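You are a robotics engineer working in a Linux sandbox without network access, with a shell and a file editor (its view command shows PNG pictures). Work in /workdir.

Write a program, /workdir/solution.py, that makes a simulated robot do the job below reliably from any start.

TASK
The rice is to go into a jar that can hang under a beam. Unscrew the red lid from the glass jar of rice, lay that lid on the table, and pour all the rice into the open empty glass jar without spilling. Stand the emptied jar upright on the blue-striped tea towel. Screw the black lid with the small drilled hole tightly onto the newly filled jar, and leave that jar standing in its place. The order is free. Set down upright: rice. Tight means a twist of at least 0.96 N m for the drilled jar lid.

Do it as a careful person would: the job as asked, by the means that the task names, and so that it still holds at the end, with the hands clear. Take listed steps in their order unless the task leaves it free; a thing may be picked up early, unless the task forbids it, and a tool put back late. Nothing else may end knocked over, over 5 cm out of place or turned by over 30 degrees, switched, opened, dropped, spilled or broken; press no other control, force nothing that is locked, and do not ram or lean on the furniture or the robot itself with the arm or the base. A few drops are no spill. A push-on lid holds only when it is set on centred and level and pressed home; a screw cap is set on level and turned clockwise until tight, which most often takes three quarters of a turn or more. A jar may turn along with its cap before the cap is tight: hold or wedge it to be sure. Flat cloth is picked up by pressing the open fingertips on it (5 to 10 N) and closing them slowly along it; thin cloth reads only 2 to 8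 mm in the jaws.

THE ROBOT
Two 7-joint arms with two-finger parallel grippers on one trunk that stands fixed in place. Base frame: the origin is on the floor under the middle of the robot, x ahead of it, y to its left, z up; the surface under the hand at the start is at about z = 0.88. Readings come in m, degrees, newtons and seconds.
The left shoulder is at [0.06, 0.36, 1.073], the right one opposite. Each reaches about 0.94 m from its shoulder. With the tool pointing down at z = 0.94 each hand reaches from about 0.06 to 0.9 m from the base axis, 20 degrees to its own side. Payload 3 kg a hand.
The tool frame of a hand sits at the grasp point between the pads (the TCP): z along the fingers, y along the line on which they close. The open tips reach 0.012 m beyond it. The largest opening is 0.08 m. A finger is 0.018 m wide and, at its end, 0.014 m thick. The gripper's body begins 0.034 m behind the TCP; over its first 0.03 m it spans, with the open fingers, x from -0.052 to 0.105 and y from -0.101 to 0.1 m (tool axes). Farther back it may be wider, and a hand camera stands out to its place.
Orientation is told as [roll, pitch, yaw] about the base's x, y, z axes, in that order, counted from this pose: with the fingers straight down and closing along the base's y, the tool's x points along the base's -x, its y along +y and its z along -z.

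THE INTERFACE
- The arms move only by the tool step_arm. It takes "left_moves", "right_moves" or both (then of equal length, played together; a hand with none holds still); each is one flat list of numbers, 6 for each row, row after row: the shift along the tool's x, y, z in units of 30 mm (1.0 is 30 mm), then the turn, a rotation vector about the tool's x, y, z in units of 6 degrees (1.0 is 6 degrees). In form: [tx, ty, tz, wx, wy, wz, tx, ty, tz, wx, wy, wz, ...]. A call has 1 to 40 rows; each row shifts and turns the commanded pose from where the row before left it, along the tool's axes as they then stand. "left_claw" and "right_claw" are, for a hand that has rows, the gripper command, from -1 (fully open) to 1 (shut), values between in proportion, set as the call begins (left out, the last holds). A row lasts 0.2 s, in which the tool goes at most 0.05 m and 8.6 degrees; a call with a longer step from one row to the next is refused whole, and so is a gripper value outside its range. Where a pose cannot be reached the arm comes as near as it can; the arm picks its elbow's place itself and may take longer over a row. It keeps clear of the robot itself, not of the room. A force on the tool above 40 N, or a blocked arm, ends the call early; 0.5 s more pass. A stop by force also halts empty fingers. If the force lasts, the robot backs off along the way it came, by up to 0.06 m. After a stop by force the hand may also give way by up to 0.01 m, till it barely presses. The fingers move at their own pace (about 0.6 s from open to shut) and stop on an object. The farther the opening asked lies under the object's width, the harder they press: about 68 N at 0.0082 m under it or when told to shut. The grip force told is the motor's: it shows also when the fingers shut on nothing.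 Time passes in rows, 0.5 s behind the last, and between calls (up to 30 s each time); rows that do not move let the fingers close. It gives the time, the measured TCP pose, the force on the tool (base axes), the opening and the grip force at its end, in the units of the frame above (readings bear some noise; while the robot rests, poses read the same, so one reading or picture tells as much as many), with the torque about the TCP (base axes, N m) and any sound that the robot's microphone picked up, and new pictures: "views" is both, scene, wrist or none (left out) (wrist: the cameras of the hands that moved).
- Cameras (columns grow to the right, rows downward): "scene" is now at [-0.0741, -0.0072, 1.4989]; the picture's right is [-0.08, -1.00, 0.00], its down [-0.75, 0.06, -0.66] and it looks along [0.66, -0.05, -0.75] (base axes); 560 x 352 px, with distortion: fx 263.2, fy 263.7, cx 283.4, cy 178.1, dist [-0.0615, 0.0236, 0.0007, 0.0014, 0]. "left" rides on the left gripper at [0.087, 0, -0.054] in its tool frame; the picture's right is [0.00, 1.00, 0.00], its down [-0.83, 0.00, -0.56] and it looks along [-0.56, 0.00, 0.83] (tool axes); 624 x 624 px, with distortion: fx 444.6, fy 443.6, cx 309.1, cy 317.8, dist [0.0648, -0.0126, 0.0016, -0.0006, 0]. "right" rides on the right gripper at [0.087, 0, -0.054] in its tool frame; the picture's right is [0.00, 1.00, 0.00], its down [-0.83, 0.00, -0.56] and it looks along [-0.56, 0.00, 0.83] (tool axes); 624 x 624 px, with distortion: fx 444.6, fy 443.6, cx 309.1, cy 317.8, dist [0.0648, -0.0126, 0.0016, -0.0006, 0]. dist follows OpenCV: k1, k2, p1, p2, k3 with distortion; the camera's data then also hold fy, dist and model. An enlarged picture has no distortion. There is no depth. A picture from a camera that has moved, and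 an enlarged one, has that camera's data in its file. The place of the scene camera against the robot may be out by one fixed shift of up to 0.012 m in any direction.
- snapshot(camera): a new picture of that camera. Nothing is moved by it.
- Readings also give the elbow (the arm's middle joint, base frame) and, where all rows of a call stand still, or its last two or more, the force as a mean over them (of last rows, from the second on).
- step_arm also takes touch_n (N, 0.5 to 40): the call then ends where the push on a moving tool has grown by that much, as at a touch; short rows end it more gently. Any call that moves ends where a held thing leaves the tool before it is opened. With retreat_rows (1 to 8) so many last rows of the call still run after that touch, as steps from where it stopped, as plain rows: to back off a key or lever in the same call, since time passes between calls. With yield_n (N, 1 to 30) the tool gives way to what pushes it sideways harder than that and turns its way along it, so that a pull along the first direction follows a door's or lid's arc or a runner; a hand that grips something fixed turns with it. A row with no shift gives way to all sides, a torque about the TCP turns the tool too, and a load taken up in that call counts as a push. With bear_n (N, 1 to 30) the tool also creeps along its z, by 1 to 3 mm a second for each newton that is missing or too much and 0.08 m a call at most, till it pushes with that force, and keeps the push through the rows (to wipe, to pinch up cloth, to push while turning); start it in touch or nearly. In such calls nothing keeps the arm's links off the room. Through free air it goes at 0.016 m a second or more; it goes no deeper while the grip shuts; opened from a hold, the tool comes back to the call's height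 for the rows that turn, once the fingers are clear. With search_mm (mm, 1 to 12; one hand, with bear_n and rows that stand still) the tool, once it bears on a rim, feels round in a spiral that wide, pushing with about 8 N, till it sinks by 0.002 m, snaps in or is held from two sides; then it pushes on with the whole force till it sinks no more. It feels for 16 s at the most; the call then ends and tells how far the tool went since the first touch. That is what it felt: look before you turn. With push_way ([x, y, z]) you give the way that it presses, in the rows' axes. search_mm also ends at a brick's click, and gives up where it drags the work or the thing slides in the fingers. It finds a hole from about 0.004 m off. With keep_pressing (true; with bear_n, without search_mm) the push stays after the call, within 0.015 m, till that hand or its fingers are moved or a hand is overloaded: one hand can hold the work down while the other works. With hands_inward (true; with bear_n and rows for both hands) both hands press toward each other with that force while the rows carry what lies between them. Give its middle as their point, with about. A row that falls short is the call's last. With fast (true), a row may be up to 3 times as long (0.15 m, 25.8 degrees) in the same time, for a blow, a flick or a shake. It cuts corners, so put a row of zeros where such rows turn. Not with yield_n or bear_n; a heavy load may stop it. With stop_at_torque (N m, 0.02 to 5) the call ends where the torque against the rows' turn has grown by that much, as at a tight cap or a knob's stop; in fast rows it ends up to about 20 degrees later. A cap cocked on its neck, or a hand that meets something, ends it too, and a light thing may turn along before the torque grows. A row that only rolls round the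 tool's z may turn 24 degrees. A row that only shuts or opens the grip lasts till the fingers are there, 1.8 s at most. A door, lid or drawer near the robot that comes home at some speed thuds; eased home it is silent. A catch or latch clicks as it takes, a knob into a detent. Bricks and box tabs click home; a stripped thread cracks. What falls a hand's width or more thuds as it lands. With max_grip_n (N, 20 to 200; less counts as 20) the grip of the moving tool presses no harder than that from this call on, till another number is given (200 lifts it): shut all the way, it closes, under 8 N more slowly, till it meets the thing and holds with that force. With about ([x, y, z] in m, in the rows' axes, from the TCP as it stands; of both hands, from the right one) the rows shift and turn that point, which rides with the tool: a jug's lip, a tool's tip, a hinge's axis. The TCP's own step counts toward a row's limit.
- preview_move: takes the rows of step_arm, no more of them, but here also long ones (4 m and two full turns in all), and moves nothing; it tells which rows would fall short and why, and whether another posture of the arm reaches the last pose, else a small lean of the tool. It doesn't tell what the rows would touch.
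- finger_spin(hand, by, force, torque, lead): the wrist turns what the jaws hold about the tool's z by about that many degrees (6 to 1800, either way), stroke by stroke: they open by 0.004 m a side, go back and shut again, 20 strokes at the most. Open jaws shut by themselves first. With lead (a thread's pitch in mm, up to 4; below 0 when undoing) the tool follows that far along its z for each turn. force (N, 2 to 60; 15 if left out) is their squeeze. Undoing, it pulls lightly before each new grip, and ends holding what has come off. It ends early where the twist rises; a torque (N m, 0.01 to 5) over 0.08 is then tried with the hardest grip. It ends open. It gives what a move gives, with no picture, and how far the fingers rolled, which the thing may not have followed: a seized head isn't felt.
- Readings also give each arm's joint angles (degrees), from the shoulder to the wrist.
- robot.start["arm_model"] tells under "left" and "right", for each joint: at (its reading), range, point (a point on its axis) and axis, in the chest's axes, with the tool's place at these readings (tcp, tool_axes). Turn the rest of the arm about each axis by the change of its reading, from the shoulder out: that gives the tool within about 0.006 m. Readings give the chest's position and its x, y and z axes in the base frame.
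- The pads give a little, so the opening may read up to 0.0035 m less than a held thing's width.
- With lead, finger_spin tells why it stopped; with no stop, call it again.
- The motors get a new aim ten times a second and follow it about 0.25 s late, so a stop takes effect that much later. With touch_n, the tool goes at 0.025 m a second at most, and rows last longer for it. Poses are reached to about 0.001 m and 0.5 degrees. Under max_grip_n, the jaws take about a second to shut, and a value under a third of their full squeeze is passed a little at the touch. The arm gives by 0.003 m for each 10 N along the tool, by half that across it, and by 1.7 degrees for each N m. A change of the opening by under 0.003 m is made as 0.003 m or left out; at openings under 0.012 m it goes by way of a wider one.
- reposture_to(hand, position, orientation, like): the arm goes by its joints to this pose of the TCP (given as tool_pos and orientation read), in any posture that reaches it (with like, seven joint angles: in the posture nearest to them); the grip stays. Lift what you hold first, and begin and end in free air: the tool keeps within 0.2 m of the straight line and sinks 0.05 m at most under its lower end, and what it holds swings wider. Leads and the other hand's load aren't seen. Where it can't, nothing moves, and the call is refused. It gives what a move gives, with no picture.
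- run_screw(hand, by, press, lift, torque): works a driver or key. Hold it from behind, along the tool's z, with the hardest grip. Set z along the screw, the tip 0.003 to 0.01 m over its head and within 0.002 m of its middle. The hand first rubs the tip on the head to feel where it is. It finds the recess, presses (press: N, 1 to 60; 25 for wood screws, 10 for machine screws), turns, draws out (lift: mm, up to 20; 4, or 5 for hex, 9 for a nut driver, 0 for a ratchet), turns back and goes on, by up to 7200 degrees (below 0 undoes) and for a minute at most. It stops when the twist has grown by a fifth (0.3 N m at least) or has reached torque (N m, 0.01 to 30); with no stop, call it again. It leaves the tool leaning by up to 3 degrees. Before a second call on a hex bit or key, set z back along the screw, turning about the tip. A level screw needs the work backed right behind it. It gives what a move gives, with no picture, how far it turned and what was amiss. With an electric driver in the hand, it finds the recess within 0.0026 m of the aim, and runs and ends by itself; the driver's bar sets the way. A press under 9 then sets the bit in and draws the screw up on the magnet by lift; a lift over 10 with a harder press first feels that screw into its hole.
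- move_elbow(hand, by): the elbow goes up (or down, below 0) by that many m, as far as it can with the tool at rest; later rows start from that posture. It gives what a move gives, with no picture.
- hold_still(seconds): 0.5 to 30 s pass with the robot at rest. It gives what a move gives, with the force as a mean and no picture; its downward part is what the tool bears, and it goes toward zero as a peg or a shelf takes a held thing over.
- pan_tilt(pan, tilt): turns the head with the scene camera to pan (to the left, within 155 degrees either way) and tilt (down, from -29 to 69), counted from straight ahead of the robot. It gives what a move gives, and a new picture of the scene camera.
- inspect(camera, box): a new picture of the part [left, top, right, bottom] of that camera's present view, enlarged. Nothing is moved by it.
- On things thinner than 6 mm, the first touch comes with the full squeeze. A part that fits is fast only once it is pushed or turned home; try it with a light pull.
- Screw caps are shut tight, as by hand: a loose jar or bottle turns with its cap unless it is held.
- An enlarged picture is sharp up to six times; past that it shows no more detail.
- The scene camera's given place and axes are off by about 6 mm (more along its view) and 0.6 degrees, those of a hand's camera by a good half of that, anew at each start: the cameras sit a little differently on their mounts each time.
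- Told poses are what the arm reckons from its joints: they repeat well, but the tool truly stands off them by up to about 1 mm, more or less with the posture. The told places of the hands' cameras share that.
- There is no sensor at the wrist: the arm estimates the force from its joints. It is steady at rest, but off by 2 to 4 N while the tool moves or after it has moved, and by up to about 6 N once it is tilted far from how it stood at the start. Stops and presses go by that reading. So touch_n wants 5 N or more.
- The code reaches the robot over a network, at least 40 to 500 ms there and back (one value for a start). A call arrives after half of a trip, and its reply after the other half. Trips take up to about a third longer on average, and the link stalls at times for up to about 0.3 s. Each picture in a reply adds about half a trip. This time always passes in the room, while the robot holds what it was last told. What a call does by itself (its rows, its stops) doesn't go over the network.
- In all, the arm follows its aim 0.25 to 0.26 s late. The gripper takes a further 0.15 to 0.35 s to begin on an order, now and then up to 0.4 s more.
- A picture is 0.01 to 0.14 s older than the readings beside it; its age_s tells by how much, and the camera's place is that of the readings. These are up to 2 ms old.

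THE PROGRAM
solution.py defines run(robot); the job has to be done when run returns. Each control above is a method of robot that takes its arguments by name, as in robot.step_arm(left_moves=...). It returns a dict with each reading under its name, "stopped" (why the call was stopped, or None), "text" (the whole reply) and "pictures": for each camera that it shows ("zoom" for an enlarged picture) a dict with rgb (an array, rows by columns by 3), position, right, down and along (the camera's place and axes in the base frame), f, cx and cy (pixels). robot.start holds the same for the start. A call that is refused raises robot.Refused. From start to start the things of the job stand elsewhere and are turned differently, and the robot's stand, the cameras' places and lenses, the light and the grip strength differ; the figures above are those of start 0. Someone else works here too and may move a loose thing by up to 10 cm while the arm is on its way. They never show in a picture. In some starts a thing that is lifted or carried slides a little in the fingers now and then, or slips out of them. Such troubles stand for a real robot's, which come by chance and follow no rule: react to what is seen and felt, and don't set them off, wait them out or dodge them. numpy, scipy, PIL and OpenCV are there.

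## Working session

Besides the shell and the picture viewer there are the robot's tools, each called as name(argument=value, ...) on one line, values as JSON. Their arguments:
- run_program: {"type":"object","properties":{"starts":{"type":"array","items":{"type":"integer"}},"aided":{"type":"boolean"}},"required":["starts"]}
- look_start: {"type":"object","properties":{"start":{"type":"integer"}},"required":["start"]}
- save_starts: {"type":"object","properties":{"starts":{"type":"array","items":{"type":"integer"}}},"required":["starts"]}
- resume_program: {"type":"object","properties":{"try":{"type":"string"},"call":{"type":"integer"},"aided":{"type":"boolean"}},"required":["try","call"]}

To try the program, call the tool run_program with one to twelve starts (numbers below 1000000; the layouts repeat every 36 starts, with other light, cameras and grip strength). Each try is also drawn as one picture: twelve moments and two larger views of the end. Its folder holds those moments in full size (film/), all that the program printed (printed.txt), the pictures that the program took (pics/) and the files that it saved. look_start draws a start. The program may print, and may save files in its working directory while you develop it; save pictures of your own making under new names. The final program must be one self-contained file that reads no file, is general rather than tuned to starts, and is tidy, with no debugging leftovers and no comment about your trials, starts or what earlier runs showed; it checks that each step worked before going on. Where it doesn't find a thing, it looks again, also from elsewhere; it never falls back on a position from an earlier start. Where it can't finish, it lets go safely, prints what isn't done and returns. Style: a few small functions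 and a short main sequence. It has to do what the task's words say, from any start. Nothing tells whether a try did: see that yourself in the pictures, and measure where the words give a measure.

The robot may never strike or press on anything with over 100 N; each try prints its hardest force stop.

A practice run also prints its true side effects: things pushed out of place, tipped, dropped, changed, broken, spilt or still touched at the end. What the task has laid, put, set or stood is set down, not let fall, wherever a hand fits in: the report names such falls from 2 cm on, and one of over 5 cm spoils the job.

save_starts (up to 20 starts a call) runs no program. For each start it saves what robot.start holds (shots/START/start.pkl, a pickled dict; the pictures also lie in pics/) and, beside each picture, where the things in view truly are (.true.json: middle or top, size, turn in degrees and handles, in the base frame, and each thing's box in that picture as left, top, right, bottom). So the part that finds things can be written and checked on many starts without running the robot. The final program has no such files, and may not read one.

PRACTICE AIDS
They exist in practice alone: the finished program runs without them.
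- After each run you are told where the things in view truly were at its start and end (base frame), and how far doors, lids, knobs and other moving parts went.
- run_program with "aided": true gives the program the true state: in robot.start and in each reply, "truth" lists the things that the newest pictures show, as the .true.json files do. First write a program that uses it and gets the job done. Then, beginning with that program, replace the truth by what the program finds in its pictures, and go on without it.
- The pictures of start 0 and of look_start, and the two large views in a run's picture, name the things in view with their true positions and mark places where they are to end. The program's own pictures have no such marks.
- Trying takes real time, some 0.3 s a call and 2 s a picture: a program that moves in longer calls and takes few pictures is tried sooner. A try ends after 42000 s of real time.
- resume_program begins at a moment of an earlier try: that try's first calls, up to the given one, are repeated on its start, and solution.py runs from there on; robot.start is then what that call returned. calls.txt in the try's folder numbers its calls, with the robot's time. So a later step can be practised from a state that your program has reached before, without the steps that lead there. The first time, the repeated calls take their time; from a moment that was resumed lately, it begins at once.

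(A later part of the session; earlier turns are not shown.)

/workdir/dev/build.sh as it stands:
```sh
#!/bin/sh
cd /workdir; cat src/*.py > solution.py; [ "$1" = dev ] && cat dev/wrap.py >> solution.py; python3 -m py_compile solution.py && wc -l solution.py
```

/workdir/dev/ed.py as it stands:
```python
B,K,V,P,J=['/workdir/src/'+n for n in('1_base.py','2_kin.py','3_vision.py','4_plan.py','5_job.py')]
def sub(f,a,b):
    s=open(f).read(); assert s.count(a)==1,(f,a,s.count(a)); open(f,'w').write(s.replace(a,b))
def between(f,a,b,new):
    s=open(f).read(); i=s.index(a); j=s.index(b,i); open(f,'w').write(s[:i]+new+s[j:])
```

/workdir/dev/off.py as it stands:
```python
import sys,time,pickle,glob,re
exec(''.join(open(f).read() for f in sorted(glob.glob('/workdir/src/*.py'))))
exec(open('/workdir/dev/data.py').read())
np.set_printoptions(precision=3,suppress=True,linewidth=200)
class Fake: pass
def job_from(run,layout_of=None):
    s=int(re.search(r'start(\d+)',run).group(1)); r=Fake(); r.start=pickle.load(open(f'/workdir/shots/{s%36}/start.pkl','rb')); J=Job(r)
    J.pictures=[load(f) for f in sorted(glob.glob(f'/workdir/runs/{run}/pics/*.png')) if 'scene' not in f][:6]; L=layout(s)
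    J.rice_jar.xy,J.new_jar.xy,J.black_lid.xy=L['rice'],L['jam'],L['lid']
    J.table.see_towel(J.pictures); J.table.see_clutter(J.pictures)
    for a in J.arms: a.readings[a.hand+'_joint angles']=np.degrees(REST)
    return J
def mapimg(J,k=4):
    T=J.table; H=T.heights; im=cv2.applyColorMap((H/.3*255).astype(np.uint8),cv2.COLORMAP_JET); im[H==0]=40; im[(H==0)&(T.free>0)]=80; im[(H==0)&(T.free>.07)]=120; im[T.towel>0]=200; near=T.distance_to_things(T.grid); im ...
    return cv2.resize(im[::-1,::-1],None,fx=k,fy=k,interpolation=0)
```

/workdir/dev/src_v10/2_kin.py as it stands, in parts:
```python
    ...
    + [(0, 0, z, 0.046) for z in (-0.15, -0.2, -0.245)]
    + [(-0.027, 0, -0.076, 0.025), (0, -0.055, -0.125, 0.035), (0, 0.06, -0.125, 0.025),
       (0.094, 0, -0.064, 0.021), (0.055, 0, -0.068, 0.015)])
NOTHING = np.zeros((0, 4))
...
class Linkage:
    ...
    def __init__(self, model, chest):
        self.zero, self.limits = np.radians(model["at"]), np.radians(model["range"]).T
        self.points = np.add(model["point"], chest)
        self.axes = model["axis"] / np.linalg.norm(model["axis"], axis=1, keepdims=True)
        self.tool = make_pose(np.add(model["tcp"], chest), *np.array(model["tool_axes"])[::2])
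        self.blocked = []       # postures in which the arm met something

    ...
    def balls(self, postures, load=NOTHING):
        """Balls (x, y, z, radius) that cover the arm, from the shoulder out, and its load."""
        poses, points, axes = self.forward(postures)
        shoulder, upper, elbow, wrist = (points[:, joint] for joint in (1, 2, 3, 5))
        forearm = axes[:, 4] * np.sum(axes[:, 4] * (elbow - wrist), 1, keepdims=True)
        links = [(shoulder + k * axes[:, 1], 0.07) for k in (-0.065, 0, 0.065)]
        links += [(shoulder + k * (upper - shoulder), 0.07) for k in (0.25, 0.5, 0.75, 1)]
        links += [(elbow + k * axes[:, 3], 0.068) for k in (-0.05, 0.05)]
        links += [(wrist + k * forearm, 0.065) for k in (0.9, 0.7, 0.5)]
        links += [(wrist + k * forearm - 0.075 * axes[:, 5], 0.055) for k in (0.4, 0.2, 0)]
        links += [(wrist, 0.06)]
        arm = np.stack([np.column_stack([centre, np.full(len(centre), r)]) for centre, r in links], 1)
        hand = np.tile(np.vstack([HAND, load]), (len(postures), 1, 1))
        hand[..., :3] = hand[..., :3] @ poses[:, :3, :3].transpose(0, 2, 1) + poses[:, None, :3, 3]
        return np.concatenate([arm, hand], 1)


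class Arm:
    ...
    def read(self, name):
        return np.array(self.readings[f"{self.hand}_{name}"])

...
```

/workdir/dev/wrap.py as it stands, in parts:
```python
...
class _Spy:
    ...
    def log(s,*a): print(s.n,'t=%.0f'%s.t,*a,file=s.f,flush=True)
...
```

View /workdir/dev/v.png

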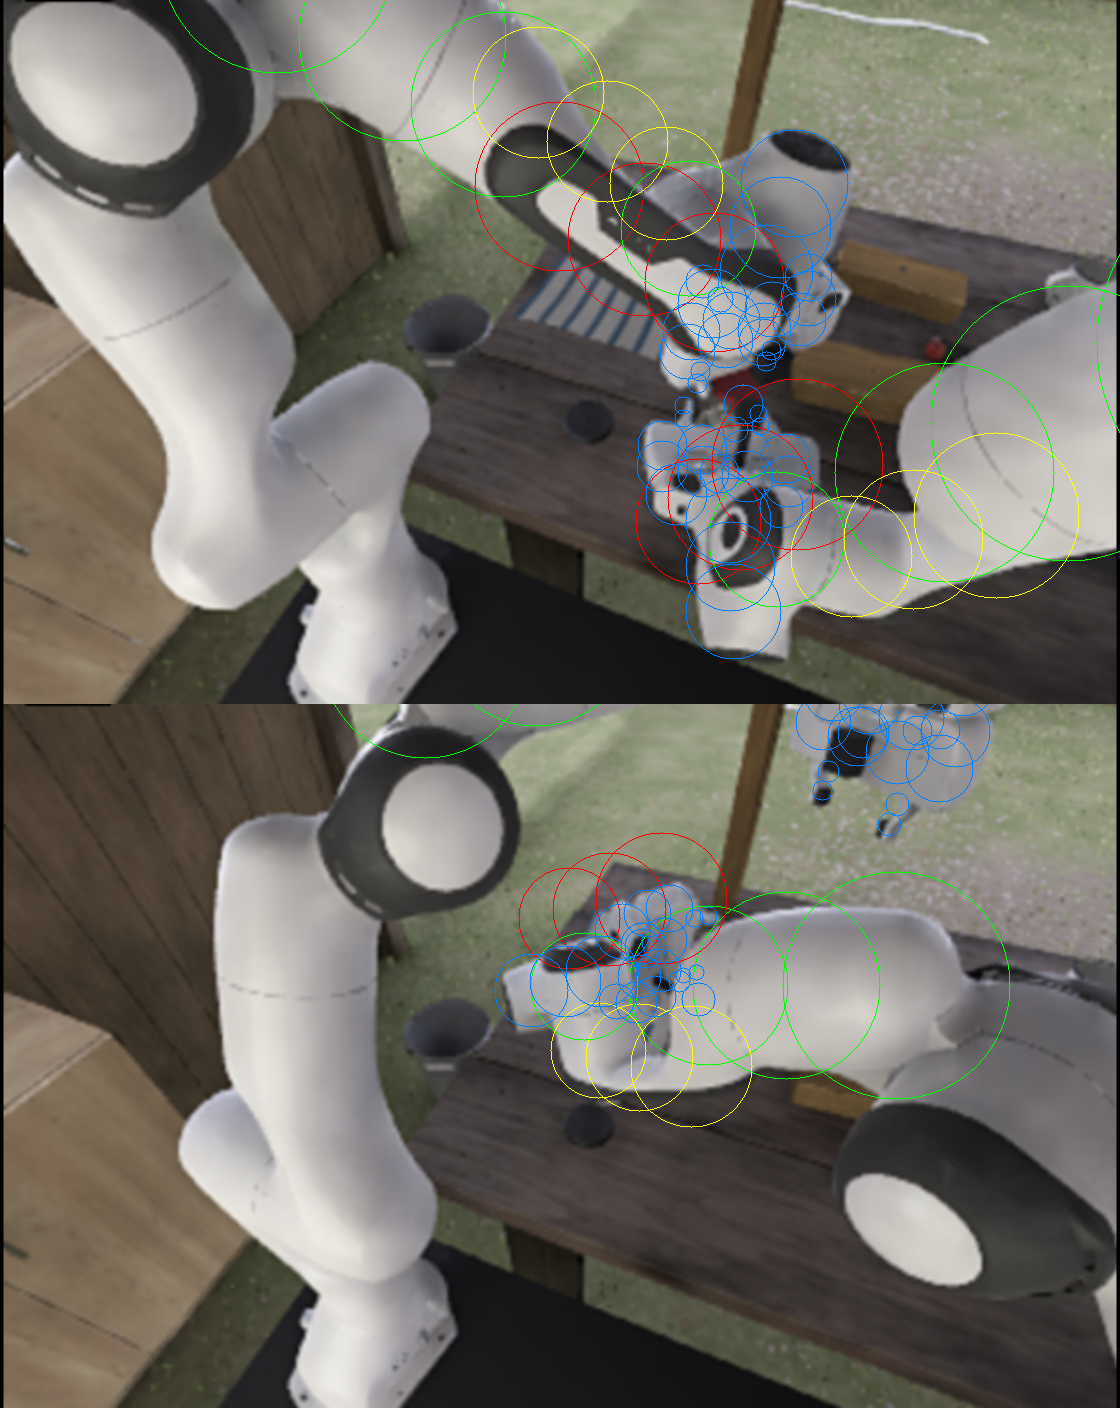

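```bash
cd /workdir && python3 - <<'E'
exec(open('/workdir/dev/ed.py').read())
sub(K,"""        self.blocked = []       # postures""","""        self.side = np.sign(self.points[0, 1])      # the arms mirror each other
        self.blocked = []       # postures""")
sub(K,"wrist + k * forearm - 0.075 * axes[:, 5], 0.055)","wrist + k * forearm - 0.075 * self.side * axes[:, 5], 0.055)")
sub(K,"""    + [(-0.027, 0, -0.076, 0.025), (0, -0.055, -0.125, 0.035), (0, 0.06, -0.125, 0.025),
       (0.094, 0, -0.064, 0.021), (0.055, 0, -0.068, 0.015)])""","""    + [(0, y, -0.125, 0.035) for y in (-0.055, 0.055)]
    + [(-0.027, 0, -0.076, 0.025), (0.094, 0, -0.064, 0.021), (0.055, 0, -0.068, 0.015)])""")
E
cat dev/pr.sh; nproc; dev/build.sh dev; dev/pr.sh dev/pr4.txt; cat dev/pr4.txt
```

```text
#!/bin/bash
export OMP_NUM_THREADS=1 OPENBLAS_NUM_THREADS=1; cd /workdir
python3 dev/plan_real.py $(seq 0 2 35) > dev/pa1.txt 2>&1 & python3 dev/plan_real.py $(seq 1 2 35) > dev/pa2.txt 2>&1; wait; sort -n dev/pa1.txt dev/pa2.txt > $1; cat $1
2
1341 solution.py
0 039_start108  | l az  -90 cost 55 pour lift 0.04 towel lift 0.04 6s
1 039_start109  MOVE r [ 0.47 -0.04] lift 0.04 | l az -120 cost 48 pour lift 0.04 towel lift 0.04 64s
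2 039_start110  | r az  120 cost 84 pour lift 0.15 towel lift 0.04 5s
3 049_start183  | l az  -15 cost 91 pour lift 0.04 towel lift 0.15 4s
4 039_start112  | l az -120 cost 52 pour lift 0.04 towel lift 0.04 9s
5 039_start113  | r az   90 cost 90 pour lift 0.15 towel lift 0.04 3s
6 039_start114  | r az  120 cost 87 pour lift 0.15 towel lift 0.04 5s
7 039_start115  | l az  -90 cost 85 pour lift 0.15 towel lift 0.04 8s
8 043_start116  MOVE r [ 0.3 -0.1] lift 0.04 | l az  -75 cost 91 pour lift 0.15 towel lift 0.04 50s
9 043_start117  | l az  -90 cost 86 pour lift 0.15 towel lift 0.04 5s
10 043_start118  | l az  -15 cost 58 pour lift 0.04 towel lift 0.04 3s
11 043_start119  MOVE r [ 0.53 -0.04] lift 0.04 | l az -120 cost 46 pour lift 0.04 towel lift 0.04 67s
12 043_start120  MOVE r [ 0.42 -0.1 ] lift 0.04 | l az -120 cost 54 pour lift 0.04 towel lift 0.04 59s
13 048_start157  MOVE r [ 0.58 -0.17] lift 0.04 | l az    0 cost 54 pour lift 0.04 towel lift 0.04 111s
14 043_start122  | l az -120 cost 86 pour lift 0.15 towel lift 0.04 7s
15 044_start123  | r az  105 cost 91 pour lift 0.15 towel lift 0.04 2s
16 044_start124  | l az  -45 cost 61 pour lift 0.04 towel lift 0.04 4s
17 049_start161  MOVE r [ 0.52 -0.03] lift 0.04 | l az -120 cost 46 pour lift 0.04 towel lift 0.04 59s
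18 048_start162  MOVE s [ 0.55 -0.08] lift 0.04 | l az -120 cost 50 pour lift 0.04 towel lift 0.04 40s
19 047_start127  | r az  105 cost 88 pour lift 0.15 towel lift 0.04 4s
20 049_start200  | l az  -30 cost 65 pour lift 0.04 towel lift 0.04 2s
21 047_start129  MOVE r [0.37 0.01] lift 0.04 | r az  180 cost 53 pour lift 0.04 towel lift 0.04 79s
22 047_start130  | l az -120 cost 57 pour lift 0.04 towel lift 0.04 6s
23 047_start131  | r az   90 cost 88 pour lift 0.15 towel lift 0.04 5s
24 047_start132  | l az -105 cost 53 pour lift 0.04 towel lift 0.04 10s
25 047_start133  | l az -105 cost 88 pour lift 0.15 towel lift 0.04 8s
26 049_start170  MOVE r [ 0.3 -0.1] lift 0.04 | r az  120 cost 87 pour lift 0.15 towel lift 0.04 60s
27 047_start135  MOVE r [0.36 0.03] lift 0.04 | l az    0 cost 58 pour lift 0.04 towel lift 0.04 69s
28 049_start244  | l az    0 cost 93 pour lift 0.04 towel lift 0.15 1s
29 049_start173  | r az   60 cost 90 pour lift 0.15 towel lift 0.04 4s
30 049_start174  MOVE r [ 0.59 -0.08] lift 0.04 | l az -105 cost 46 pour lift 0.04 towel lift 0.04 50s
31 035_start103  | l az   15 cost 56 pour lift 0.04 towel lift 0.04 11s
32 035_start104  | l az -120 cost 50 pour lift 0.04 towel lift 0.04 9s
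33 035_start105  | l az  -45 cost 59 pour lift 0.04 towel lift 0.04 6s
34 035_start106  | l az -105 cost 53 pour lift 0.04 towel lift 0.04 8s
35 049_start179  | r az  120 cost 83 pour lift 0.15 towel lift 0.04 6s
0 039_start108  | l az  -90 cost 55 pour lift 0.04 towel lift 0.04 6s
1 039_start109  MOVE r [ 0.47 -0.04] lift 0.04 | l az -120 cost 48 pour lift 0.04 towel lift 0.04 64s
2 039_start110  | r az  120 cost 84 pour lift 0.15 towel lift 0.04 5s
3 049_start183  | l az  -15 cost 91 pour lift 0.04 towel lift 0.15 4s
4 039_start112  | l az -120 cost 52 pour lift 0.04 towel lift 0.04 9s
5 039_start113  | r az   90 cost 90 pour lift 0.15 towel lift 0.04 3s
6 039_start114  | r az  120 cost 87 pour lift 0.15 towel lift 0.04 5s
7 039_start115  | l az  -90 cost 85 pour lift 0.15 towel lift 0.04 8s
8 043_start116  MOVE r [ 0.3 -0.1] lift 0.04 | l az  -75 cost 91 pour lift 0.15 towel lift 0.04 50s
9 043_start117  | l az  -90 cost 86 pour lift 0.15 towel lift 0.04 5s
10 043_start118  | l az  -15 cost 58 pour lift 0.04 towel lift 0.04 3s
11 043_start119  MOVE r [ 0.53 -0.04] lift 0.04 | l az -120 cost 46 pour lift 0.04 towel lift 0.04 67s
12 043_start120  MOVE r [ 0.42 -0.1 ] lift 0.04 | l az -120 cost 54 pour lift 0.04 towel lift 0.04 59s
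13 048_start157  MOVE r [ 0.58 -0.17] lift 0.04 | l az    0 cost 54 pour lift 0.04 towel lift 0.04 111s
14 043_start122  | l az -120 cost 86 pour lift 0.15 towel lift 0.04 7s
15 044_start123  | r az  105 cost 91 pour lift 0.15 towel lift 0.04 2s
16 044_start124  | l az  -45 cost 61 pour lift 0.04 towel lift 0.04 4s
17 049_start161  MOVE r [ 0.52 -0.03] lift 0.04 | l az -120 cost 46 pour lift 0.04 towel lift 0.04 59s
18 048_start162  MOVE s [ 0.55 -0.08] lift 0.04 | l az -120 cost 50 pour lift 0.04 towel lift 0.04 40s
19 047_start127  | r az  105 cost 88 pour lift 0.15 towel lift 0.04 4s
20 049_start200  | l az  -30 cost 65 pour lift 0.04 towel lift 0.04 2s
21 047_start129  MOVE r [0.37 0.01] lift 0.04 | r az  180 cost 53 pour lift 0.04 towel lift 0.04 79s
22 047_start130  | l az -120 cost 57 pour lift 0.04 towel lift 0.04 6s
23 047_start131  | r az   90 cost 88 pour lift 0.15 towel lift 0.04 5s
24 047_start132  | l az -105 cost 53 pour lift 0.04 towel lift 0.04 10s
25 047_start133  | l az -105 cost 88 pour lift 0.15 towel lift 0.04 8s
26 049_start170  MOVE r [ 0.3 -0.1] lift 0.04 | r az  120 cost 87 pour lift 0.15 towel lift 0.04 60s
27 047_start135  MOVE r [0.36 0.03] lift 0.04 | l az    0 cost 58 pour lift 0.04 towel lift 0.04 69s
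28 049_start244  | l az    0 cost 93 pour lift 0.04 towel lift 0.15 1s
29 049_start173  | r az   60 cost 90 pour lift 0.15 towel lift 0.04 4s
30 049_start174  MOVE r [ 0.59 -0.08] lift 0.04 | l az -105 cost 46 pour lift 0.04 towel lift 0.04 50s
31 035_start103  | l az   15 cost 56 pour lift 0.04 towel lift 0.04 11s
32 035_start104  | l az -120 cost 50 pour lift 0.04 towel lift 0.04 9s
33 035_start105  | l az  -45 cost 59 pour lift 0.04 towel lift 0.04 6s
34 035_start106  | l az -105 cost 53 pour lift 0.04 towel lift 0.04 8s
35 049_start179  | r az  120 cost 83 pour lift 0.15 towel lift 0.04 6s
```

```bash
cd /workdir; cat dev/plan_real.py; python3 - <<'E'
import glob,re
n=0
for f in sorted(glob.glob('runs/0[2-5]*/log.txt')):
    L=open(f).read().split('\n'); n+=1
    for i,l in enumerate(L):
        if 'slipped out' in l and (i==0 or 'slipped out' not in L[i-1]):
            pre=[x for x in L[:i] if re.search(r't=\d+ (pick|pour|unscrew|stand_on_towel)',x)]
            fr=[x for x in L[max(0,i-4):i+4] if 'moved' in x]
            print(f.split('/')[1],l[:90].strip(),'| lifts',len(pre),'last',pre[-1][:30] if pre else '', '|',' ; '.join(re.sub(r'.*moved ','',x)[:70] for x in fr[:2]))
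print(n)
E
```

```text
"""plans on the real maps of logged runs: python3 dev/plan_real.py LAYOUTS"""
exec(open('/workdir/dev/off.py').read())
def job_real(run):
    s=int(re.search(r'start(\d+)',run).group(1)); r=Fake(); r.start=pickle.load(open(f'/workdir/shots/{s%36}/start.pkl','rb')); J=Job(r)
    J.pictures=[load(f) for f in sorted(glob.glob(f'/workdir/runs/{run}/pics/*.png')) if 'scene' not in f and '/000_' not in f][:4]; L=layout(s%36)
    J.rice_jar.xy,J.new_jar.xy,J.black_lid.xy=L['rice'],L['jam'],L['lid']
    J.table.see_towel(J.pictures); J.table.see_clutter(J.pictures)
    for a in J.arms: a.readings[a.hand+'_joint angles']=np.degrees(REST)
    return J
RUNS={}
for r in sorted(glob.glob('/workdir/runs/04[3-9]*start*')+glob.glob('/workdir/runs/03[59]*start*')):
    if 'look_round' in open(r+'/log.txt').read(): RUNS.setdefault(int(re.search(r'start(\d+)',r)[1])%36,[]).append(r.split('/')[-1])
lift=lambda leg,h:max(height_of(p) for p in leg)-h
def report(run):
    J=job_real(run); out=''; t=time.time()
    def shift(jar,grip,spots):
        nonlocal out
        o=[(p,a) for a in J.arms for p in plan_shift(J.room(a,[jar],[REST]),jar,grip,spots)]
        if not o: out+=' NOSHIFT'; return
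        p=best(o,'')[0]; jar.xy=p.legs[2][-1][:2,3]; out+=' MOVE %s %s lift %.2f'%(jar.name[0],jar.xy,lift(p.legs[2],grip.height))
    J.shift=shift
    try:
        if not all(plan_reach(J.room(arm,other_postures=[REST]),J.new_jar) for arm in J.arms): J.bring_in_reach(J.new_jar)
        p,holder,_=J.bring_in_reach(J.rice_jar)
        out+=' | %s az %4.0f cost %.0f pour lift %.2f towel lift %.2f'%(holder.hand[0],heading_of(p.legs[0][0][:3,2]),p.cost,lift(p.legs[2],HOLD_HEIGHT),lift(p.legs[4],HOLD_HEIGHT))
    except Trouble as e: out+=' '+str(e)
    print(int(run.split('start')[1])%36,run,out,'%.0fs'%(time.time()-t),flush=True)
if __name__=='__main__':
    for s in sys.argv[1:]: report(s if '_' in s else RUNS[int(s)][-1])
030_start42 157 t=322   !! carry the black lid slipped out of the hand | lifts 4 last 151 t=311 pick right black lid | drilled jar lid [0.339, 0.188, 0.885] tilt 0  in right [ 0  1 47]
032_start65 141 t=271   !! carry the rice jar slipped out of the hand | lifts 3 last 136 t=262 pick left rice jar  | rice jar [0.453, -0.188, 0.942] tilt 0 FREE (was [0.462, -0.191, 0.943
033_start82 180 t=336   !! set_lid_on the black lid slipped out of the hand | lifts 4 last 175 t=325 pick right black lid | drilled jar lid [0.402, 0.168, 0.919] tilt 44 FREE (was [0.39, 0.19, 0 ; drilled jar lid [0.404, 0.147, 0.885] tilt 0 FREE (was [0.402, 0.168, 
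034_start92 154 t=317   !! pour the rice jar slipped out of the hand | lifts 3 last 149 t=305 pour | jar lid [0.37, -0.371, 0.885] tilt 0  in right [ 0  0 10]
035_start100 178 t=321   !! set_lid_on the black lid slipped out of the hand | lifts 4 last 173 t=309 pick right black lid | drilled jar lid [0.593, -0.122, 0.907] tilt 146 FREE (was [0.353, 0.12
035_start99 131 t=306   !! carry the red lid slipped out of the hand | lifts 2 last 82 t=186 pick left rice jar  | jar lid [0.343, -0.358, 0.889] tilt 6 FREE (was [0.411, 0.079, 1.061]) ; jar lid [0.343, -0.358, 0.885] tilt 0 FREE (was [0.343, -0.358, 0.889]
043_start121 80 t=153   !! carry the rice jar slipped out of the hand | lifts 2 last 75 t=145 pick right rice jar  | 
044_start123 92 t=181   !! carry the rice jar slipped out of the hand | lifts 2 last 87 t=172 pick left rice jar  | rice jar [0.302, -0.214, 0.942] tilt 0 FREE (was [0.279, -0.243, 0.943 ; jar lid [0.302, -0.214, 1.001] tilt 0  in left [-25  43  36]
044_start123 233 t=468   !! cap the black lid slipped out of the hand | lifts 6 last 228 t=459 pick right black lid | drilled jar lid [0.342, 0.19, 0.893] tilt 8 FREE (was [0.34, 0.19, 0.8 ; drilled jar lid [0.342, 0.19, 0.885] tilt 0 FREE (was [0.342, 0.19, 0.
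044_start136 217 t=462   !! cap the black lid slipped out of the hand | lifts 5 last 212 t=451 pick left black lid  | drilled jar lid [0.447, 0.014, 0.892] tilt 172 FREE (was [0.431, 0.101 ; drilled jar lid [0.448, 0.014, 0.885] tilt 180 FREE (was [0.447, 0.014
045_start136 44 t=571   !! carry the second jar slipped out of the hand | lifts 3 last 39 t=561 pick right second jar | 
046_start136 43 t=570   !! carry the second jar slipped out of the hand | lifts 3 last 38 t=561 pick right second jar | jam jar [0.466, -0.07, 0.945] tilt 6 FREE (was [0.45, -0.064, 0.943])
049_start174 103 t=187   !! carry the rice jar slipped out of the hand | lifts 2 last 98 t=177 pick right rice jar  | rice jar [0.42, -0.314, 0.916] tilt 89 FREE (was [0.34, -0.375, 0.943] ; jar lid [0.467, -0.278, 0.916] tilt 89 FREE (was [0.34, -0.375, 1.001]
050_start141 121 t=212   !! carry the red lid slipped out of the hand | lifts 1 last 85 t=142 unscrew rice jar red  | jar lid [0.329, -0.446, 0.888] tilt 179 FREE (was [0.276, -0.183, 1.06
050_start164 142 t=306   !! carry the rice jar slipped out of the hand | lifts 3 last 137 t=296 pick right rice jar  | rice jar [0.435, -0.287, 0.942] tilt 0 FREE (was [0.468, -0.34, 0.943]
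051_start141 196 t=362   !! cap the black lid slipped out of the hand | lifts 4 last 191 t=353 pick right black lid | drilled jar lid [0.339, 0.14, 0.897] tilt 2 FREE (was [0.34, 0.14, 0.8 ; drilled jar lid [0.34, 0.141, 0.885] tilt 0 FREE (was [0.339, 0.14, 0.
115
```

run_program(starts=[290,293,294,296,303,307,309,314,317,323], aided=true)

```text
start 290: the program ran to its end; ended at 507 s after 254 calls; force stops 0; side effects: none; picture: runs/052_start290/film.png
truly, at the start (base frame, m): rice jar middle [0.25, 0.007, 0.942], turned 132.0 degrees; jam jar middle [0.432, 0.014, 0.942], turned 91.0 degrees; tea towel middle [0.672, 0.2, 0.881], its own corners [[0.488, 0.329, 0.882], [0.486, 0.086, 0.881], [0.847, 0.077, 0.882], [0.85, 0.32, 0.882]], 100% lying open; jar lid middle [0.25, 0.007, 1.001], turned 132.0 degrees; timber block middle [0.54, -0.21, 0.902], turned -86.0 degrees; drill driver chuck middle [0.613, -0.505, 1.098], turned to 0.0 degrees (shut 0.0, open 360.0)
truly, at the end (base frame, m): rice jar middle [0.679, 0.215, 0.943], turned 105.0 degrees; jam jar middle [0.432, 0.013, 0.942], turned 88.0 degrees; tea towel middle [0.672, 0.2, 0.881], its own corners [[0.488, 0.329, 0.882], [0.486, 0.086, 0.881], [0.847, 0.077, 0.882], [0.85, 0.32, 0.882]], 100% lying open; gear slider middle [0.564, -0.59, 1.133], slid to 0.0 (shut 0.0, open 0.01); drill driver chuck middle [0.613, -0.505, 1.098], turned to 0.0 degrees (shut 0.0, open 360.0); drill driver middle [0.56, -0.586, 1.017], turned 55.0 degrees; drill driver trigger middle [0.58, -0.563, 1.043], slid to -0.0 (shut 0.0, open 0.009); battery pack middle [0.574, -0.573, 0.906], turned 53.0 degrees; drill driver battery release middle [0.602, -0.524, 0.91], turned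 to -0.0 degrees (shut 0.0, open 10.0)
truly, parts that move: drill driver chuck turns from 0 (shut) to 360 (open) degrees: 0 at the start, 0 to 0 on the way, 0 at the end; gear slider slides from 0 (shut) to 10 (open) mm: 0 at the start, 0 to 0 on the way, 0 at the end; drill driver trigger slides from 0 (shut) to 9 (open) mm: -0 at the start, -0 to -0 on the way, -0 at the end; drill driver battery release turns from 0 (shut) to 10 (open) degrees: -0 at the start, -0 to -0 on the way, -0 at the end
Done.

start 293: the program ran to its end; ended at 503 s after 268 calls; force stops 0; side effects: none; picture: runs/052_start293/film.png
truly, at the start (base frame, m): rice jar middle [0.374, -0.255, 0.942], turned -29.0 degrees; jam jar middle [0.419, -0.015, 0.942], turned 105.0 degrees; tea towel middle [0.672, 0.249, 0.881], its own corners [[0.488, 0.379, 0.882], [0.486, 0.136, 0.881], [0.847, 0.127, 0.882], [0.85, 0.37, 0.882]], 100% lying open; jar lid middle [0.374, -0.255, 1.001], turned -29.0 degrees; drill driver chuck middle [0.613, -0.455, 1.098], turned to 0.0 degrees (shut 0.0, open 360.0); gear slider middle [0.564, -0.541, 1.133], slid to 0.0 (shut 0.0, open 0.01)
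truly, at the end (base frame, m): rice jar middle [0.627, 0.262, 0.943], turned 0.0 degrees; jam jar middle [0.417, -0.018, 0.942], turned 103.0 degrees; tea towel middle [0.672, 0.249, 0.881], its own corners [[0.488, 0.379, 0.882], [0.486, 0.136, 0.881], [0.847, 0.127, 0.882], [0.85, 0.37, 0.882]], 100% lying open; gear slider middle [0.564, -0.541, 1.133], slid to 0.0 (shut 0.0, open 0.01); drill driver direction switch middle [0.567, -0.526, 1.062], slid to 0.004 (shut -0.004, open 0.004); drill driver chuck middle [0.613, -0.455, 1.098], turned to 0.0 degrees (shut 0.0, open 360.0); drill driver middle [0.56, -0.536, 1.017], turned 55.0 degrees; drill driver trigger middle [0.58, -0.513, 1.043], slid to -0.0 (shut 0.0, open 0.009); battery pack middle [0.574, -0.523, 0.906], turned 53.0 degrees
truly, parts that move: drill driver chuck turns from 0 (shut) to 360 (open) degrees: 0 at the start, 0 to 0 on the way, 0 at the end; gear slider slides from 0 (shut) to 10 (open) mm: 0 at the start, 0 to 0 on the way, 0 at the end; drill driver direction switch slides from -4 (shut) to 4 (open) mm: 4 at the start, 4 to 4 on the way, 4 at the end; drill driver trigger slides from 0 (shut) to 9 (open) mm: -0 at the start, -0 to -0 on the way, -0 at the end; drill driver battery release turns from 0 (shut) to 10 (open) degrees: -0 at the start, -0 to -0 on the way, -0 at the end
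Done.

start 294: the program ran to its end; ended at 461 s after 252 calls; force stops 0; side effects: none; picture: runs/052_start294/film.png
truly, at the start (base frame, m): rice jar middle [0.291, -0.147, 0.942], turned -135.0 degrees; jam jar middle [0.34, 0.006, 0.942], turned -114.0 degrees; tea towel middle [0.672, 0.25, 0.881], its own corners [[0.488, 0.379, 0.882], [0.486, 0.136, 0.881], [0.847, 0.127, 0.882], [0.85, 0.37, 0.882]], 100% lying open; drill driver chuck middle [0.613, -0.455, 1.098], turned to 0.0 degrees (shut 0.0, open 360.0); jar lid middle [0.291, -0.147, 1.001], turned -135.0 degrees; timber block middle [0.54, -0.16, 0.902], turned -86.0 degrees; drill driver direction switch middle [0.568, -0.526, 1.062], slid to 0.004 (shut -0.004, open 0.004); drill driver trigger middle [0.58, -0.513, 1.043], slid to -0.0 (shut 0.0, open 0.009); wood screw middle [0.514, -0.349, 0.887], turned 16.0 degrees; wood screw middle [0.547, -0.349, 0.887], turned 166.0 degrees; drill driver middle [0.56, -0.536, 1.017], turned 55.0 degrees; wood screw middle [0.503, -0.35, 0.887], turned -29.0 degrees; wood screw middle [0.529, -0.35, 0.887], turned -19.0 degrees; screw tin middle [0.53, -0.35, 0.888], turned -90.0 degrees; wood screw middle [0.557, -0.35, 0.887], turned -149.0 degrees; cross screwdriver middle [0.67, -0.35, 0.895], turned -82.0 degrees
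truly, at the end (base frame, m): rice jar middle [0.623, 0.26, 0.943], turned -132.0 degrees; jam jar middle [0.339, 0.005, 0.942], turned -117.0 degrees; tea towel middle [0.672, 0.25, 0.881], its own corners [[0.488, 0.379, 0.882], [0.486, 0.136, 0.881], [0.847, 0.127, 0.882], [0.85, 0.37, 0.882]], 100% lying open; gear slider middle [0.564, -0.54, 1.133], slid to 0.0 (shut 0.0, open 0.01); drill driver direction switch middle [0.568, -0.526, 1.062], slid to 0.004 (shut -0.004, open 0.004); drill driver chuck middle [0.613, -0.455, 1.098], turned to 0.0 degrees (shut 0.0, open 360.0); drill driver middle [0.56, -0.536, 1.017], turned 55.0 degrees; drill driver trigger middle [0.58, -0.513, 1.043], slid to -0.0 (shut 0.0, open 0.009); battery pack middle [0.574, -0.523, 0.906], turned 53.0 degrees
truly, parts that move: drill driver chuck turns from 0 (shut) to 360 (open) degrees: 0 at the start, 0 to 0 on the way, 0 at the end; drill driver direction switch slides from -4 (shut) to 4 (open) mm: 4 at the start, 4 to 4 on the way, 4 at the end; drill driver trigger slides from 0 (shut) to 9 (open) mm: -0 at the start, -0 to -0 on the way, -0 at the end; drill driver battery release turns from 0 (shut) to 10 (open) degrees: -0 at the start, -0 to -0 on the way, -0 at the end; gear slider slides from 0 (shut) to 10 (open) mm: 0 at the start, 0 to 0 on the way, 0 at the end
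Done.

start 296: the program ran to its end; ended at 495 s after 192 calls; force stops 0; side effects: none; picture: runs/052_start296/film.png
truly, at the start (base frame, m): rice jar middle [0.232, -0.047, 0.942], turned -163.0 degrees; jam jar middle [0.506, 0.05, 0.942], turned -35.0 degrees; tea towel middle [0.672, 0.25, 0.881], its own corners [[0.488, 0.379, 0.882], [0.486, 0.136, 0.881], [0.847, 0.127, 0.882], [0.85, 0.37, 0.882]], 100% lying open; jar lid middle [0.232, -0.047, 1.001], turned -163.0 degrees; drill driver chuck middle [0.613, -0.455, 1.098], turned to 0.0 degrees (shut 0.0, open 360.0); timber block middle [0.54, -0.16, 0.902], turned -86.0 degrees
truly, at the end (base frame, m): rice jar middle [0.41, -0.1, 0.942], turned -165.0 degrees; jam jar middle [0.506, 0.05, 0.942], turned -35.0 degrees; tea towel middle [0.672, 0.25, 0.881], its own corners [[0.488, 0.379, 0.882], [0.486, 0.136, 0.881], [0.847, 0.127, 0.882], [0.85, 0.37, 0.882]], 100% lying open; gear slider middle [0.564, -0.54, 1.133], slid to 0.0 (shut 0.0, open 0.01); drill driver direction switch middle [0.568, -0.526, 1.062], slid to 0.004 (shut -0.004, open 0.004); drill driver chuck middle [0.613, -0.455, 1.098], turned to 0.0 degrees (shut 0.0, open 360.0); drill driver middle [0.56, -0.536, 1.017], turned 55.0 degrees; drill driver trigger middle [0.58, -0.513, 1.043], slid to -0.0 (shut 0.0, open 0.009); battery pack middle [0.574, -0.523, 0.906], turned 53.0 degrees
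truly, parts that move: drill driver chuck turns from 0 (shut) to 360 (open) degrees: 0 at the start, 0 to 0 on the way, 0 at the end; drill driver direction switch slides from -4 (shut) to 4 (open) mm: 4 at the start, 4 to 4 on the way, 4 at the end; drill driver trigger slides from 0 (shut) to 9 (open) mm: -0 at the start, -0 to -0 on the way, -0 at the end; drill driver battery release turns from 0 (shut) to 10 (open) degrees: -0 at the start, -0 to -0 on the way, -0 at the end; gear slider slides from 0 (shut) to 10 (open) mm: 0 at the start, 0 to 0 on the way, 0 at the end
While unscrewing the red lid and laying it down: there is no clear way to hold the rice jar.
While unscrewing the red lid and laying it down: there is no clear way to hold the rice jar.
While unscrewing the red lid and laying it down: there is no clear way to hold the rice jar.
While unscrewing the red lid and laying it down: there is no clear way to hold the rice jar.
While unscrewing the red lid and laying it down: there is no clear way to hold the rice jar.
Not done: unscrewing the red lid and laying it down; pouring the rice; standing the emptied jar on the towel; setting the black lid on; tightening the black lid; leaving the filled jar in its place

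start 303: the program ran to its end; ended at 626 s after 323 calls; force stops 0; side effects: none; picture: runs/052_start303/film.png
truly, at the start (base frame, m): rice jar middle [0.279, -0.243, 0.942], turned -14.0 degrees; jam jar middle [0.346, 0.009, 0.942], turned 88.0 degrees; tea towel middle [0.672, 0.25, 0.881], its own corners [[0.488, 0.379, 0.882], [0.486, 0.136, 0.881], [0.847, 0.127, 0.882], [0.85, 0.37, 0.882]], 100% lying open; jar lid middle [0.279, -0.243, 1.001], turned -14.0 degrees; drill driver chuck middle [0.613, -0.455, 1.098], turned to 0.0 degrees (shut 0.0, open 360.0)
truly, at the end (base frame, m): rice jar middle [0.628, 0.257, 0.943], turned -11.0 degrees; jam jar middle [0.346, 0.01, 0.942], turned 101.0 degrees; tea towel middle [0.672, 0.25, 0.881], its own corners [[0.488, 0.379, 0.882], [0.486, 0.136, 0.881], [0.847, 0.127, 0.882], [0.85, 0.37, 0.882]], 100% lying open; gear slider middle [0.564, -0.54, 1.133], slid to 0.0 (shut 0.0, open 0.01); drill driver direction switch middle [0.568, -0.526, 1.062], slid to 0.004 (shut -0.004, open 0.004); drill driver chuck middle [0.613, -0.455, 1.098], turned to 0.0 degrees (shut 0.0, open 360.0); drill driver middle [0.56, -0.536, 1.017], turned 55.0 degrees; drill driver trigger middle [0.58, -0.513, 1.043], slid to -0.0 (shut 0.0, open 0.009); battery pack middle [0.574, -0.523, 0.906], turned 53.0 degrees
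truly, parts that move: drill driver chuck turns from 0 (shut) to 360 (open) degrees: 0 at the start, 0 to 0 on the way, 0 at the end; drill driver trigger slides from 0 (shut) to 9 (open) mm: -0 at the start, -0 to -0 on the way, -0 at the end; drill driver battery release turns from 0 (shut) to 10 (open) degrees: -0 at the start, -0 to -0 on the way, -0 at the end; drill driver direction switch slides from -4 (shut) to 4 (open) mm: 4 at the start, 4 to 4 on the way, 4 at the end; gear slider slides from 0 (shut) to 10 (open) mm: 0 at the start, 0 to 0 on the way, 0 at the end
While unscrewing the red lid and laying it down: the red lid slipped out of the hand.
Done.

start 307: the program ran to its end; ended at 666 s after 337 calls; force stops 0; side effects: none; picture: runs/052_start307/film.png
truly, at the start (base frame, m): rice jar middle [0.291, 0.006, 0.942], turned 73.0 degrees; jam jar middle [0.468, -0.077, 0.942], turned -170.0 degrees; tea towel middle [0.722, 0.2, 0.881], its own corners [[0.538, 0.329, 0.882], [0.536, 0.086, 0.881], [0.897, 0.077, 0.882], [0.9, 0.32, 0.882]], 100% lying open; drill driver chuck middle [0.663, -0.505, 1.098], turned to 0.0 degrees (shut 0.0, open 360.0); timber block middle [0.59, -0.21, 0.902], turned -86.0 degrees; jar lid middle [0.291, 0.006, 1.001], turned 73.0 degrees
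truly, at the end (base frame, m): rice jar middle [0.676, 0.207, 0.943], turned 71.0 degrees; jam jar middle [0.467, -0.078, 0.942], turned -172.0 degrees; tea towel middle [0.722, 0.2, 0.881], its own corners [[0.538, 0.329, 0.882], [0.536, 0.086, 0.881], [0.897, 0.077, 0.882], [0.9, 0.32, 0.882]], 100% lying open; gear slider middle [0.614, -0.59, 1.133], slid to 0.0 (shut 0.0, open 0.01); drill driver chuck middle [0.663, -0.505, 1.098], turned to 0.0 degrees (shut 0.0, open 360.0); drill driver direction switch middle [0.618, -0.576, 1.062], slid to 0.004 (shut -0.004, open 0.004); drill driver middle [0.61, -0.586, 1.017], turned 55.0 degrees; drill driver trigger middle [0.63, -0.563, 1.043], slid to -0.0 (shut 0.0, open 0.009)
truly, parts that move: drill driver chuck turns from 0 (shut) to 360 (open) degrees: 0 at the start, 0 to 0 on the way, 0 at the end; gear slider slides from 0 (shut) to 10 (open) mm: 0 at the start, 0 to 0 on the way, 0 at the end; drill driver direction switch slides from -4 (shut) to 4 (open) mm: 4 at the start, 4 to 4 on the way, 4 at the end; drill driver trigger slides from 0 (shut) to 9 (open) mm: -0 at the start, -0 to -0 on the way, -0 at the end; drill driver battery release turns from 0 (shut) to 10 (open) degrees: -0 at the start, -0 to -0 on the way, -0 at the end
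While unscrewing the red lid and laying it down: the red lid slipped out of the hand.
Done.

start 309: the program ran to its end; ended at 581 s after 288 calls; force stops 0; side effects: none; picture: runs/052_start309/film.png
truly, at the start (base frame, m): rice jar middle [0.245, -0.262, 0.942], turned 179.0 degrees; jam jar middle [0.43, -0.161, 0.942], turned 90.0 degrees; tea towel middle [0.672, 0.199, 0.881], its own corners [[0.488, 0.329, 0.882], [0.486, 0.086, 0.881], [0.847, 0.077, 0.882], [0.85, 0.32, 0.882]], 100% lying open; drill driver chuck middle [0.613, -0.505, 1.098], turned to 0.0 degrees (shut 0.0, open 360.0); gear slider middle [0.564, -0.591, 1.133], slid to 0.0 (shut 0.0, open 0.01); drill driver direction switch middle [0.567, -0.576, 1.062], slid to 0.004 (shut -0.004, open 0.004); drill driver trigger middle [0.58, -0.563, 1.043], slid to -0.0 (shut 0.0, open 0.009); drill driver middle [0.56, -0.586, 1.017], turned 55.0 degrees; drill driver battery release middle [0.602, -0.524, 0.91], turned to -0.0 degrees (shut 0.0, open 10.0); wood screw middle [0.528, -0.401, 0.887], turned -19.0 degrees; wood screw middle [0.503, -0.4, 0.887], turned -29.0 degrees; wood screw middle [0.514, -0.4, 0.887], turned 16.0 degrees; wood screw middle [0.546, -0.399, 0.887], turned 166.0 degrees; wood screw middle [0.557, -0.401, 0.887], turned -149.0 degrees; screw tin middle [0.53, -0.4, 0.888], turned -90.0 degrees; battery pack middle [0.574, -0.573, 0.906], turned 53.0 degrees
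truly, at the end (base frame, m): rice jar middle [0.678, 0.213, 0.943], turned -150.0 degrees; jam jar middle [0.429, -0.16, 0.942], turned 87.0 degrees; tea towel middle [0.672, 0.199, 0.881], its own corners [[0.488, 0.329, 0.882], [0.486, 0.086, 0.881], [0.847, 0.077, 0.882], [0.85, 0.32, 0.882]], 100% lying open; gear slider middle [0.564, -0.591, 1.133], slid to 0.0 (shut 0.0, open 0.01); drill driver chuck middle [0.613, -0.505, 1.098], turned to 0.0 degrees (shut 0.0, open 360.0); drill driver middle [0.56, -0.586, 1.017], turned 55.0 degrees; drill driver trigger middle [0.58, -0.563, 1.043], slid to -0.0 (shut 0.0, open 0.009); battery pack middle [0.574, -0.573, 0.906], turned 53.0 degrees; drill driver battery release middle [0.602, -0.524, 0.91], turned to -0.0 degrees (shut 0.0, open 10.0)
truly, parts that move: drill driver chuck turns from 0 (shut) to 360 (open) degrees: 0 at the start, 0 to 0 on the way, 0 at the end; gear slider slides from 0 (shut) to 10 (open) mm: 0 at the start, 0 to 0 on the way, 0 at the end; drill driver direction switch slides from -4 (shut) to 4 (open) mm: 4 at the start, 4 to 4 on the way, 4 at the end; drill driver trigger slides from 0 (shut) to 9 (open) mm: -0 at the start, -0 to -0 on the way, -0 at the end; drill driver battery release turns from 0 (shut) to 10 (open) degrees: -0 at the start, -0 to -0 on the way, -0 at the end
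Done.

start 314: the program ran to its end; ended at 570 s after 277 calls; force stops 0; side effects: none; picture: runs/052_start314/film.png
truly, at the start (base frame, m): rice jar middle [0.252, -0.206, 0.942], turned -98.0 degrees; jam jar middle [0.382, 0.126, 0.942], turned -112.0 degrees; tea towel middle [0.672, 0.3, 0.881], its own corners [[0.488, 0.429, 0.882], [0.486, 0.186, 0.881], [0.847, 0.177, 0.882], [0.85, 0.42, 0.882]], 100% lying open; jar lid middle [0.252, -0.206, 1.001], turned -98.0 degrees
truly, at the end (base frame, m): rice jar middle [0.672, 0.316, 0.943], turned -133.0 degrees; jam jar middle [0.377, 0.135, 0.942], turned -120.0 degrees; tea towel middle [0.672, 0.3, 0.881], its own corners [[0.488, 0.429, 0.882], [0.486, 0.186, 0.881], [0.847, 0.177, 0.882], [0.85, 0.42, 0.882]], 100% lying open; gear slider middle [0.564, -0.49, 1.133], slid to 0.0 (shut 0.0, open 0.01); drill driver direction switch middle [0.568, -0.476, 1.062], slid to 0.004 (shut -0.004, open 0.004); drill driver middle [0.56, -0.486, 1.017], turned 55.0 degrees; drill driver chuck middle [0.613, -0.405, 1.098], turned to 0.0 degrees (shut 0.0, open 360.0); drill driver trigger middle [0.58, -0.463, 1.043], slid to -0.0 (shut 0.0, open 0.009)
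truly, parts that move: drill driver chuck turns from 0 (shut) to 360 (open) degrees: 0 at the start, 0 to 0 on the way, 0 at the end; drill driver trigger slides from 0 (shut) to 9 (open) mm: -0 at the start, -0 to -0 on the way, -0 at the end; drill driver battery release turns from 0 (shut) to 10 (open) degrees: -0 at the start, -0 to -0 on the way, -0 at the end; gear slider slides from 0 (shut) to 10 (open) mm: 0 at the start, 0 to 0 on the way, 0 at the end; drill driver direction switch slides from -4 (shut) to 4 (open) mm: 4 at the start, 4 to 4 on the way, 4 at the end
Done.

start 317: the program ran to its end; ended at 588 s after 257 calls; force stops 0; side effects: none; picture: runs/052_start317/film.png
truly, at the start (base frame, m): rice jar middle [0.461, -0.192, 0.942], turned -172.0 degrees; jam jar middle [0.375, 0.03, 0.942], turned 78.0 degrees; tea towel middle [0.722, 0.2, 0.881], its own corners [[0.538, 0.329, 0.882], [0.536, 0.086, 0.881], [0.897, 0.077, 0.882], [0.9, 0.32, 0.882]], 100% lying open; jar lid middle [0.461, -0.192, 1.001], turned -172.0 degrees; drill driver chuck middle [0.663, -0.505, 1.098], turned to 0.0 degrees (shut 0.0, open 360.0); timber block middle [0.59, -0.21, 0.902], turned -86.0 degrees; gear slider middle [0.614, -0.59, 1.133], slid to 0.0 (shut 0.0, open 0.01); drilled jar lid middle [0.39, 0.14, 0.885], turned -90.0 degrees
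truly, at the end (base frame, m): rice jar middle [0.675, 0.21, 0.943], turned -142.0 degrees; jam jar middle [0.378, 0.023, 0.942], turned 90.0 degrees; tea towel middle [0.722, 0.2, 0.881], its own corners [[0.538, 0.329, 0.882], [0.536, 0.086, 0.881], [0.897, 0.077, 0.882], [0.9, 0.32, 0.882]], 100% lying open; gear slider middle [0.614, -0.59, 1.133], slid to 0.0 (shut 0.0, open 0.01); drill driver chuck middle [0.663, -0.505, 1.098], turned to 0.0 degrees (shut 0.0, open 360.0); drill driver direction switch middle [0.618, -0.576, 1.062], slid to 0.004 (shut -0.004, open 0.004); drill driver middle [0.61, -0.586, 1.017], turned 55.0 degrees; drill driver trigger middle [0.63, -0.563, 1.043], slid to -0.0 (shut 0.0, open 0.009)
truly, parts that move: drill driver chuck turns from 0 (shut) to 360 (open) degrees: 0 at the start, 0 to 0 on the way, 0 at the end; gear slider slides from 0 (shut) to 10 (open) mm: 0 at the start, 0 to 0 on the way, 0 at the end; drill driver direction switch slides from -4 (shut) to 4 (open) mm: 4 at the start, 4 to 4 on the way, 4 at the end; drill driver trigger slides from 0 (shut) to 9 (open) mm: -0 at the start, -0 to -0 on the way, -0 at the end; drill driver battery release turns from 0 (shut) to 10 (open) degrees: -0 at the start, -0 to -0 on the way, -0 at the end
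Done.

start 323: the program ran to its end; ended at 522 s after 279 calls; force stops 0; side effects: none; picture: runs/052_start323/film.png
truly, at the start (base frame, m): rice jar middle [0.232, 0.044, 0.942], turned -164.0 degrees; jam jar middle [0.44, 0.068, 0.942], turned 80.0 degrees; tea towel middle [0.672, 0.2, 0.881], its own corners [[0.488, 0.329, 0.882], [0.486, 0.086, 0.881], [0.847, 0.077, 0.882], [0.85, 0.32, 0.882]], 100% lying open; jar lid middle [0.232, 0.044, 1.001], turned -164.0 degrees
truly, at the end (base frame, m): rice jar middle [0.674, 0.213, 0.943], turned 165.0 degrees; jam jar middle [0.44, 0.067, 0.942], turned 73.0 degrees; tea towel middle [0.672, 0.2, 0.881], its own corners [[0.488, 0.329, 0.882], [0.486, 0.086, 0.881], [0.847, 0.077, 0.882], [0.85, 0.32, 0.882]], 100% lying open; gear slider middle [0.564, -0.59, 1.133], slid to 0.0 (shut 0.0, open 0.01); drill driver chuck middle [0.613, -0.505, 1.098], turned to 0.0 degrees (shut 0.0, open 360.0); drill driver middle [0.56, -0.586, 1.017], turned 55.0 degrees; battery pack middle [0.574, -0.573, 0.906], turned 53.0 degrees; drill driver battery release middle [0.602, -0.524, 0.91], turned to -0.0 degrees (shut 0.0, open 10.0)
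truly, parts that move: drill driver chuck turns from 0 (shut) to 360 (open) degrees: 0 at the start, 0 to 0 on the way, 0 at the end; drill driver battery release turns from 0 (shut) to 10 (open) degrees: -0 at the start, -0 to -0 on the way, -0 at the end; drill driver trigger slides from 0 (shut) to 9 (open) mm: -0 at the start, -0 to -0 on the way, -0 at the end; gear slider slides from 0 (shut) to 10 (open) mm: 0 at the start, 0 to 0 on the way, 0 at the end
Done.
```

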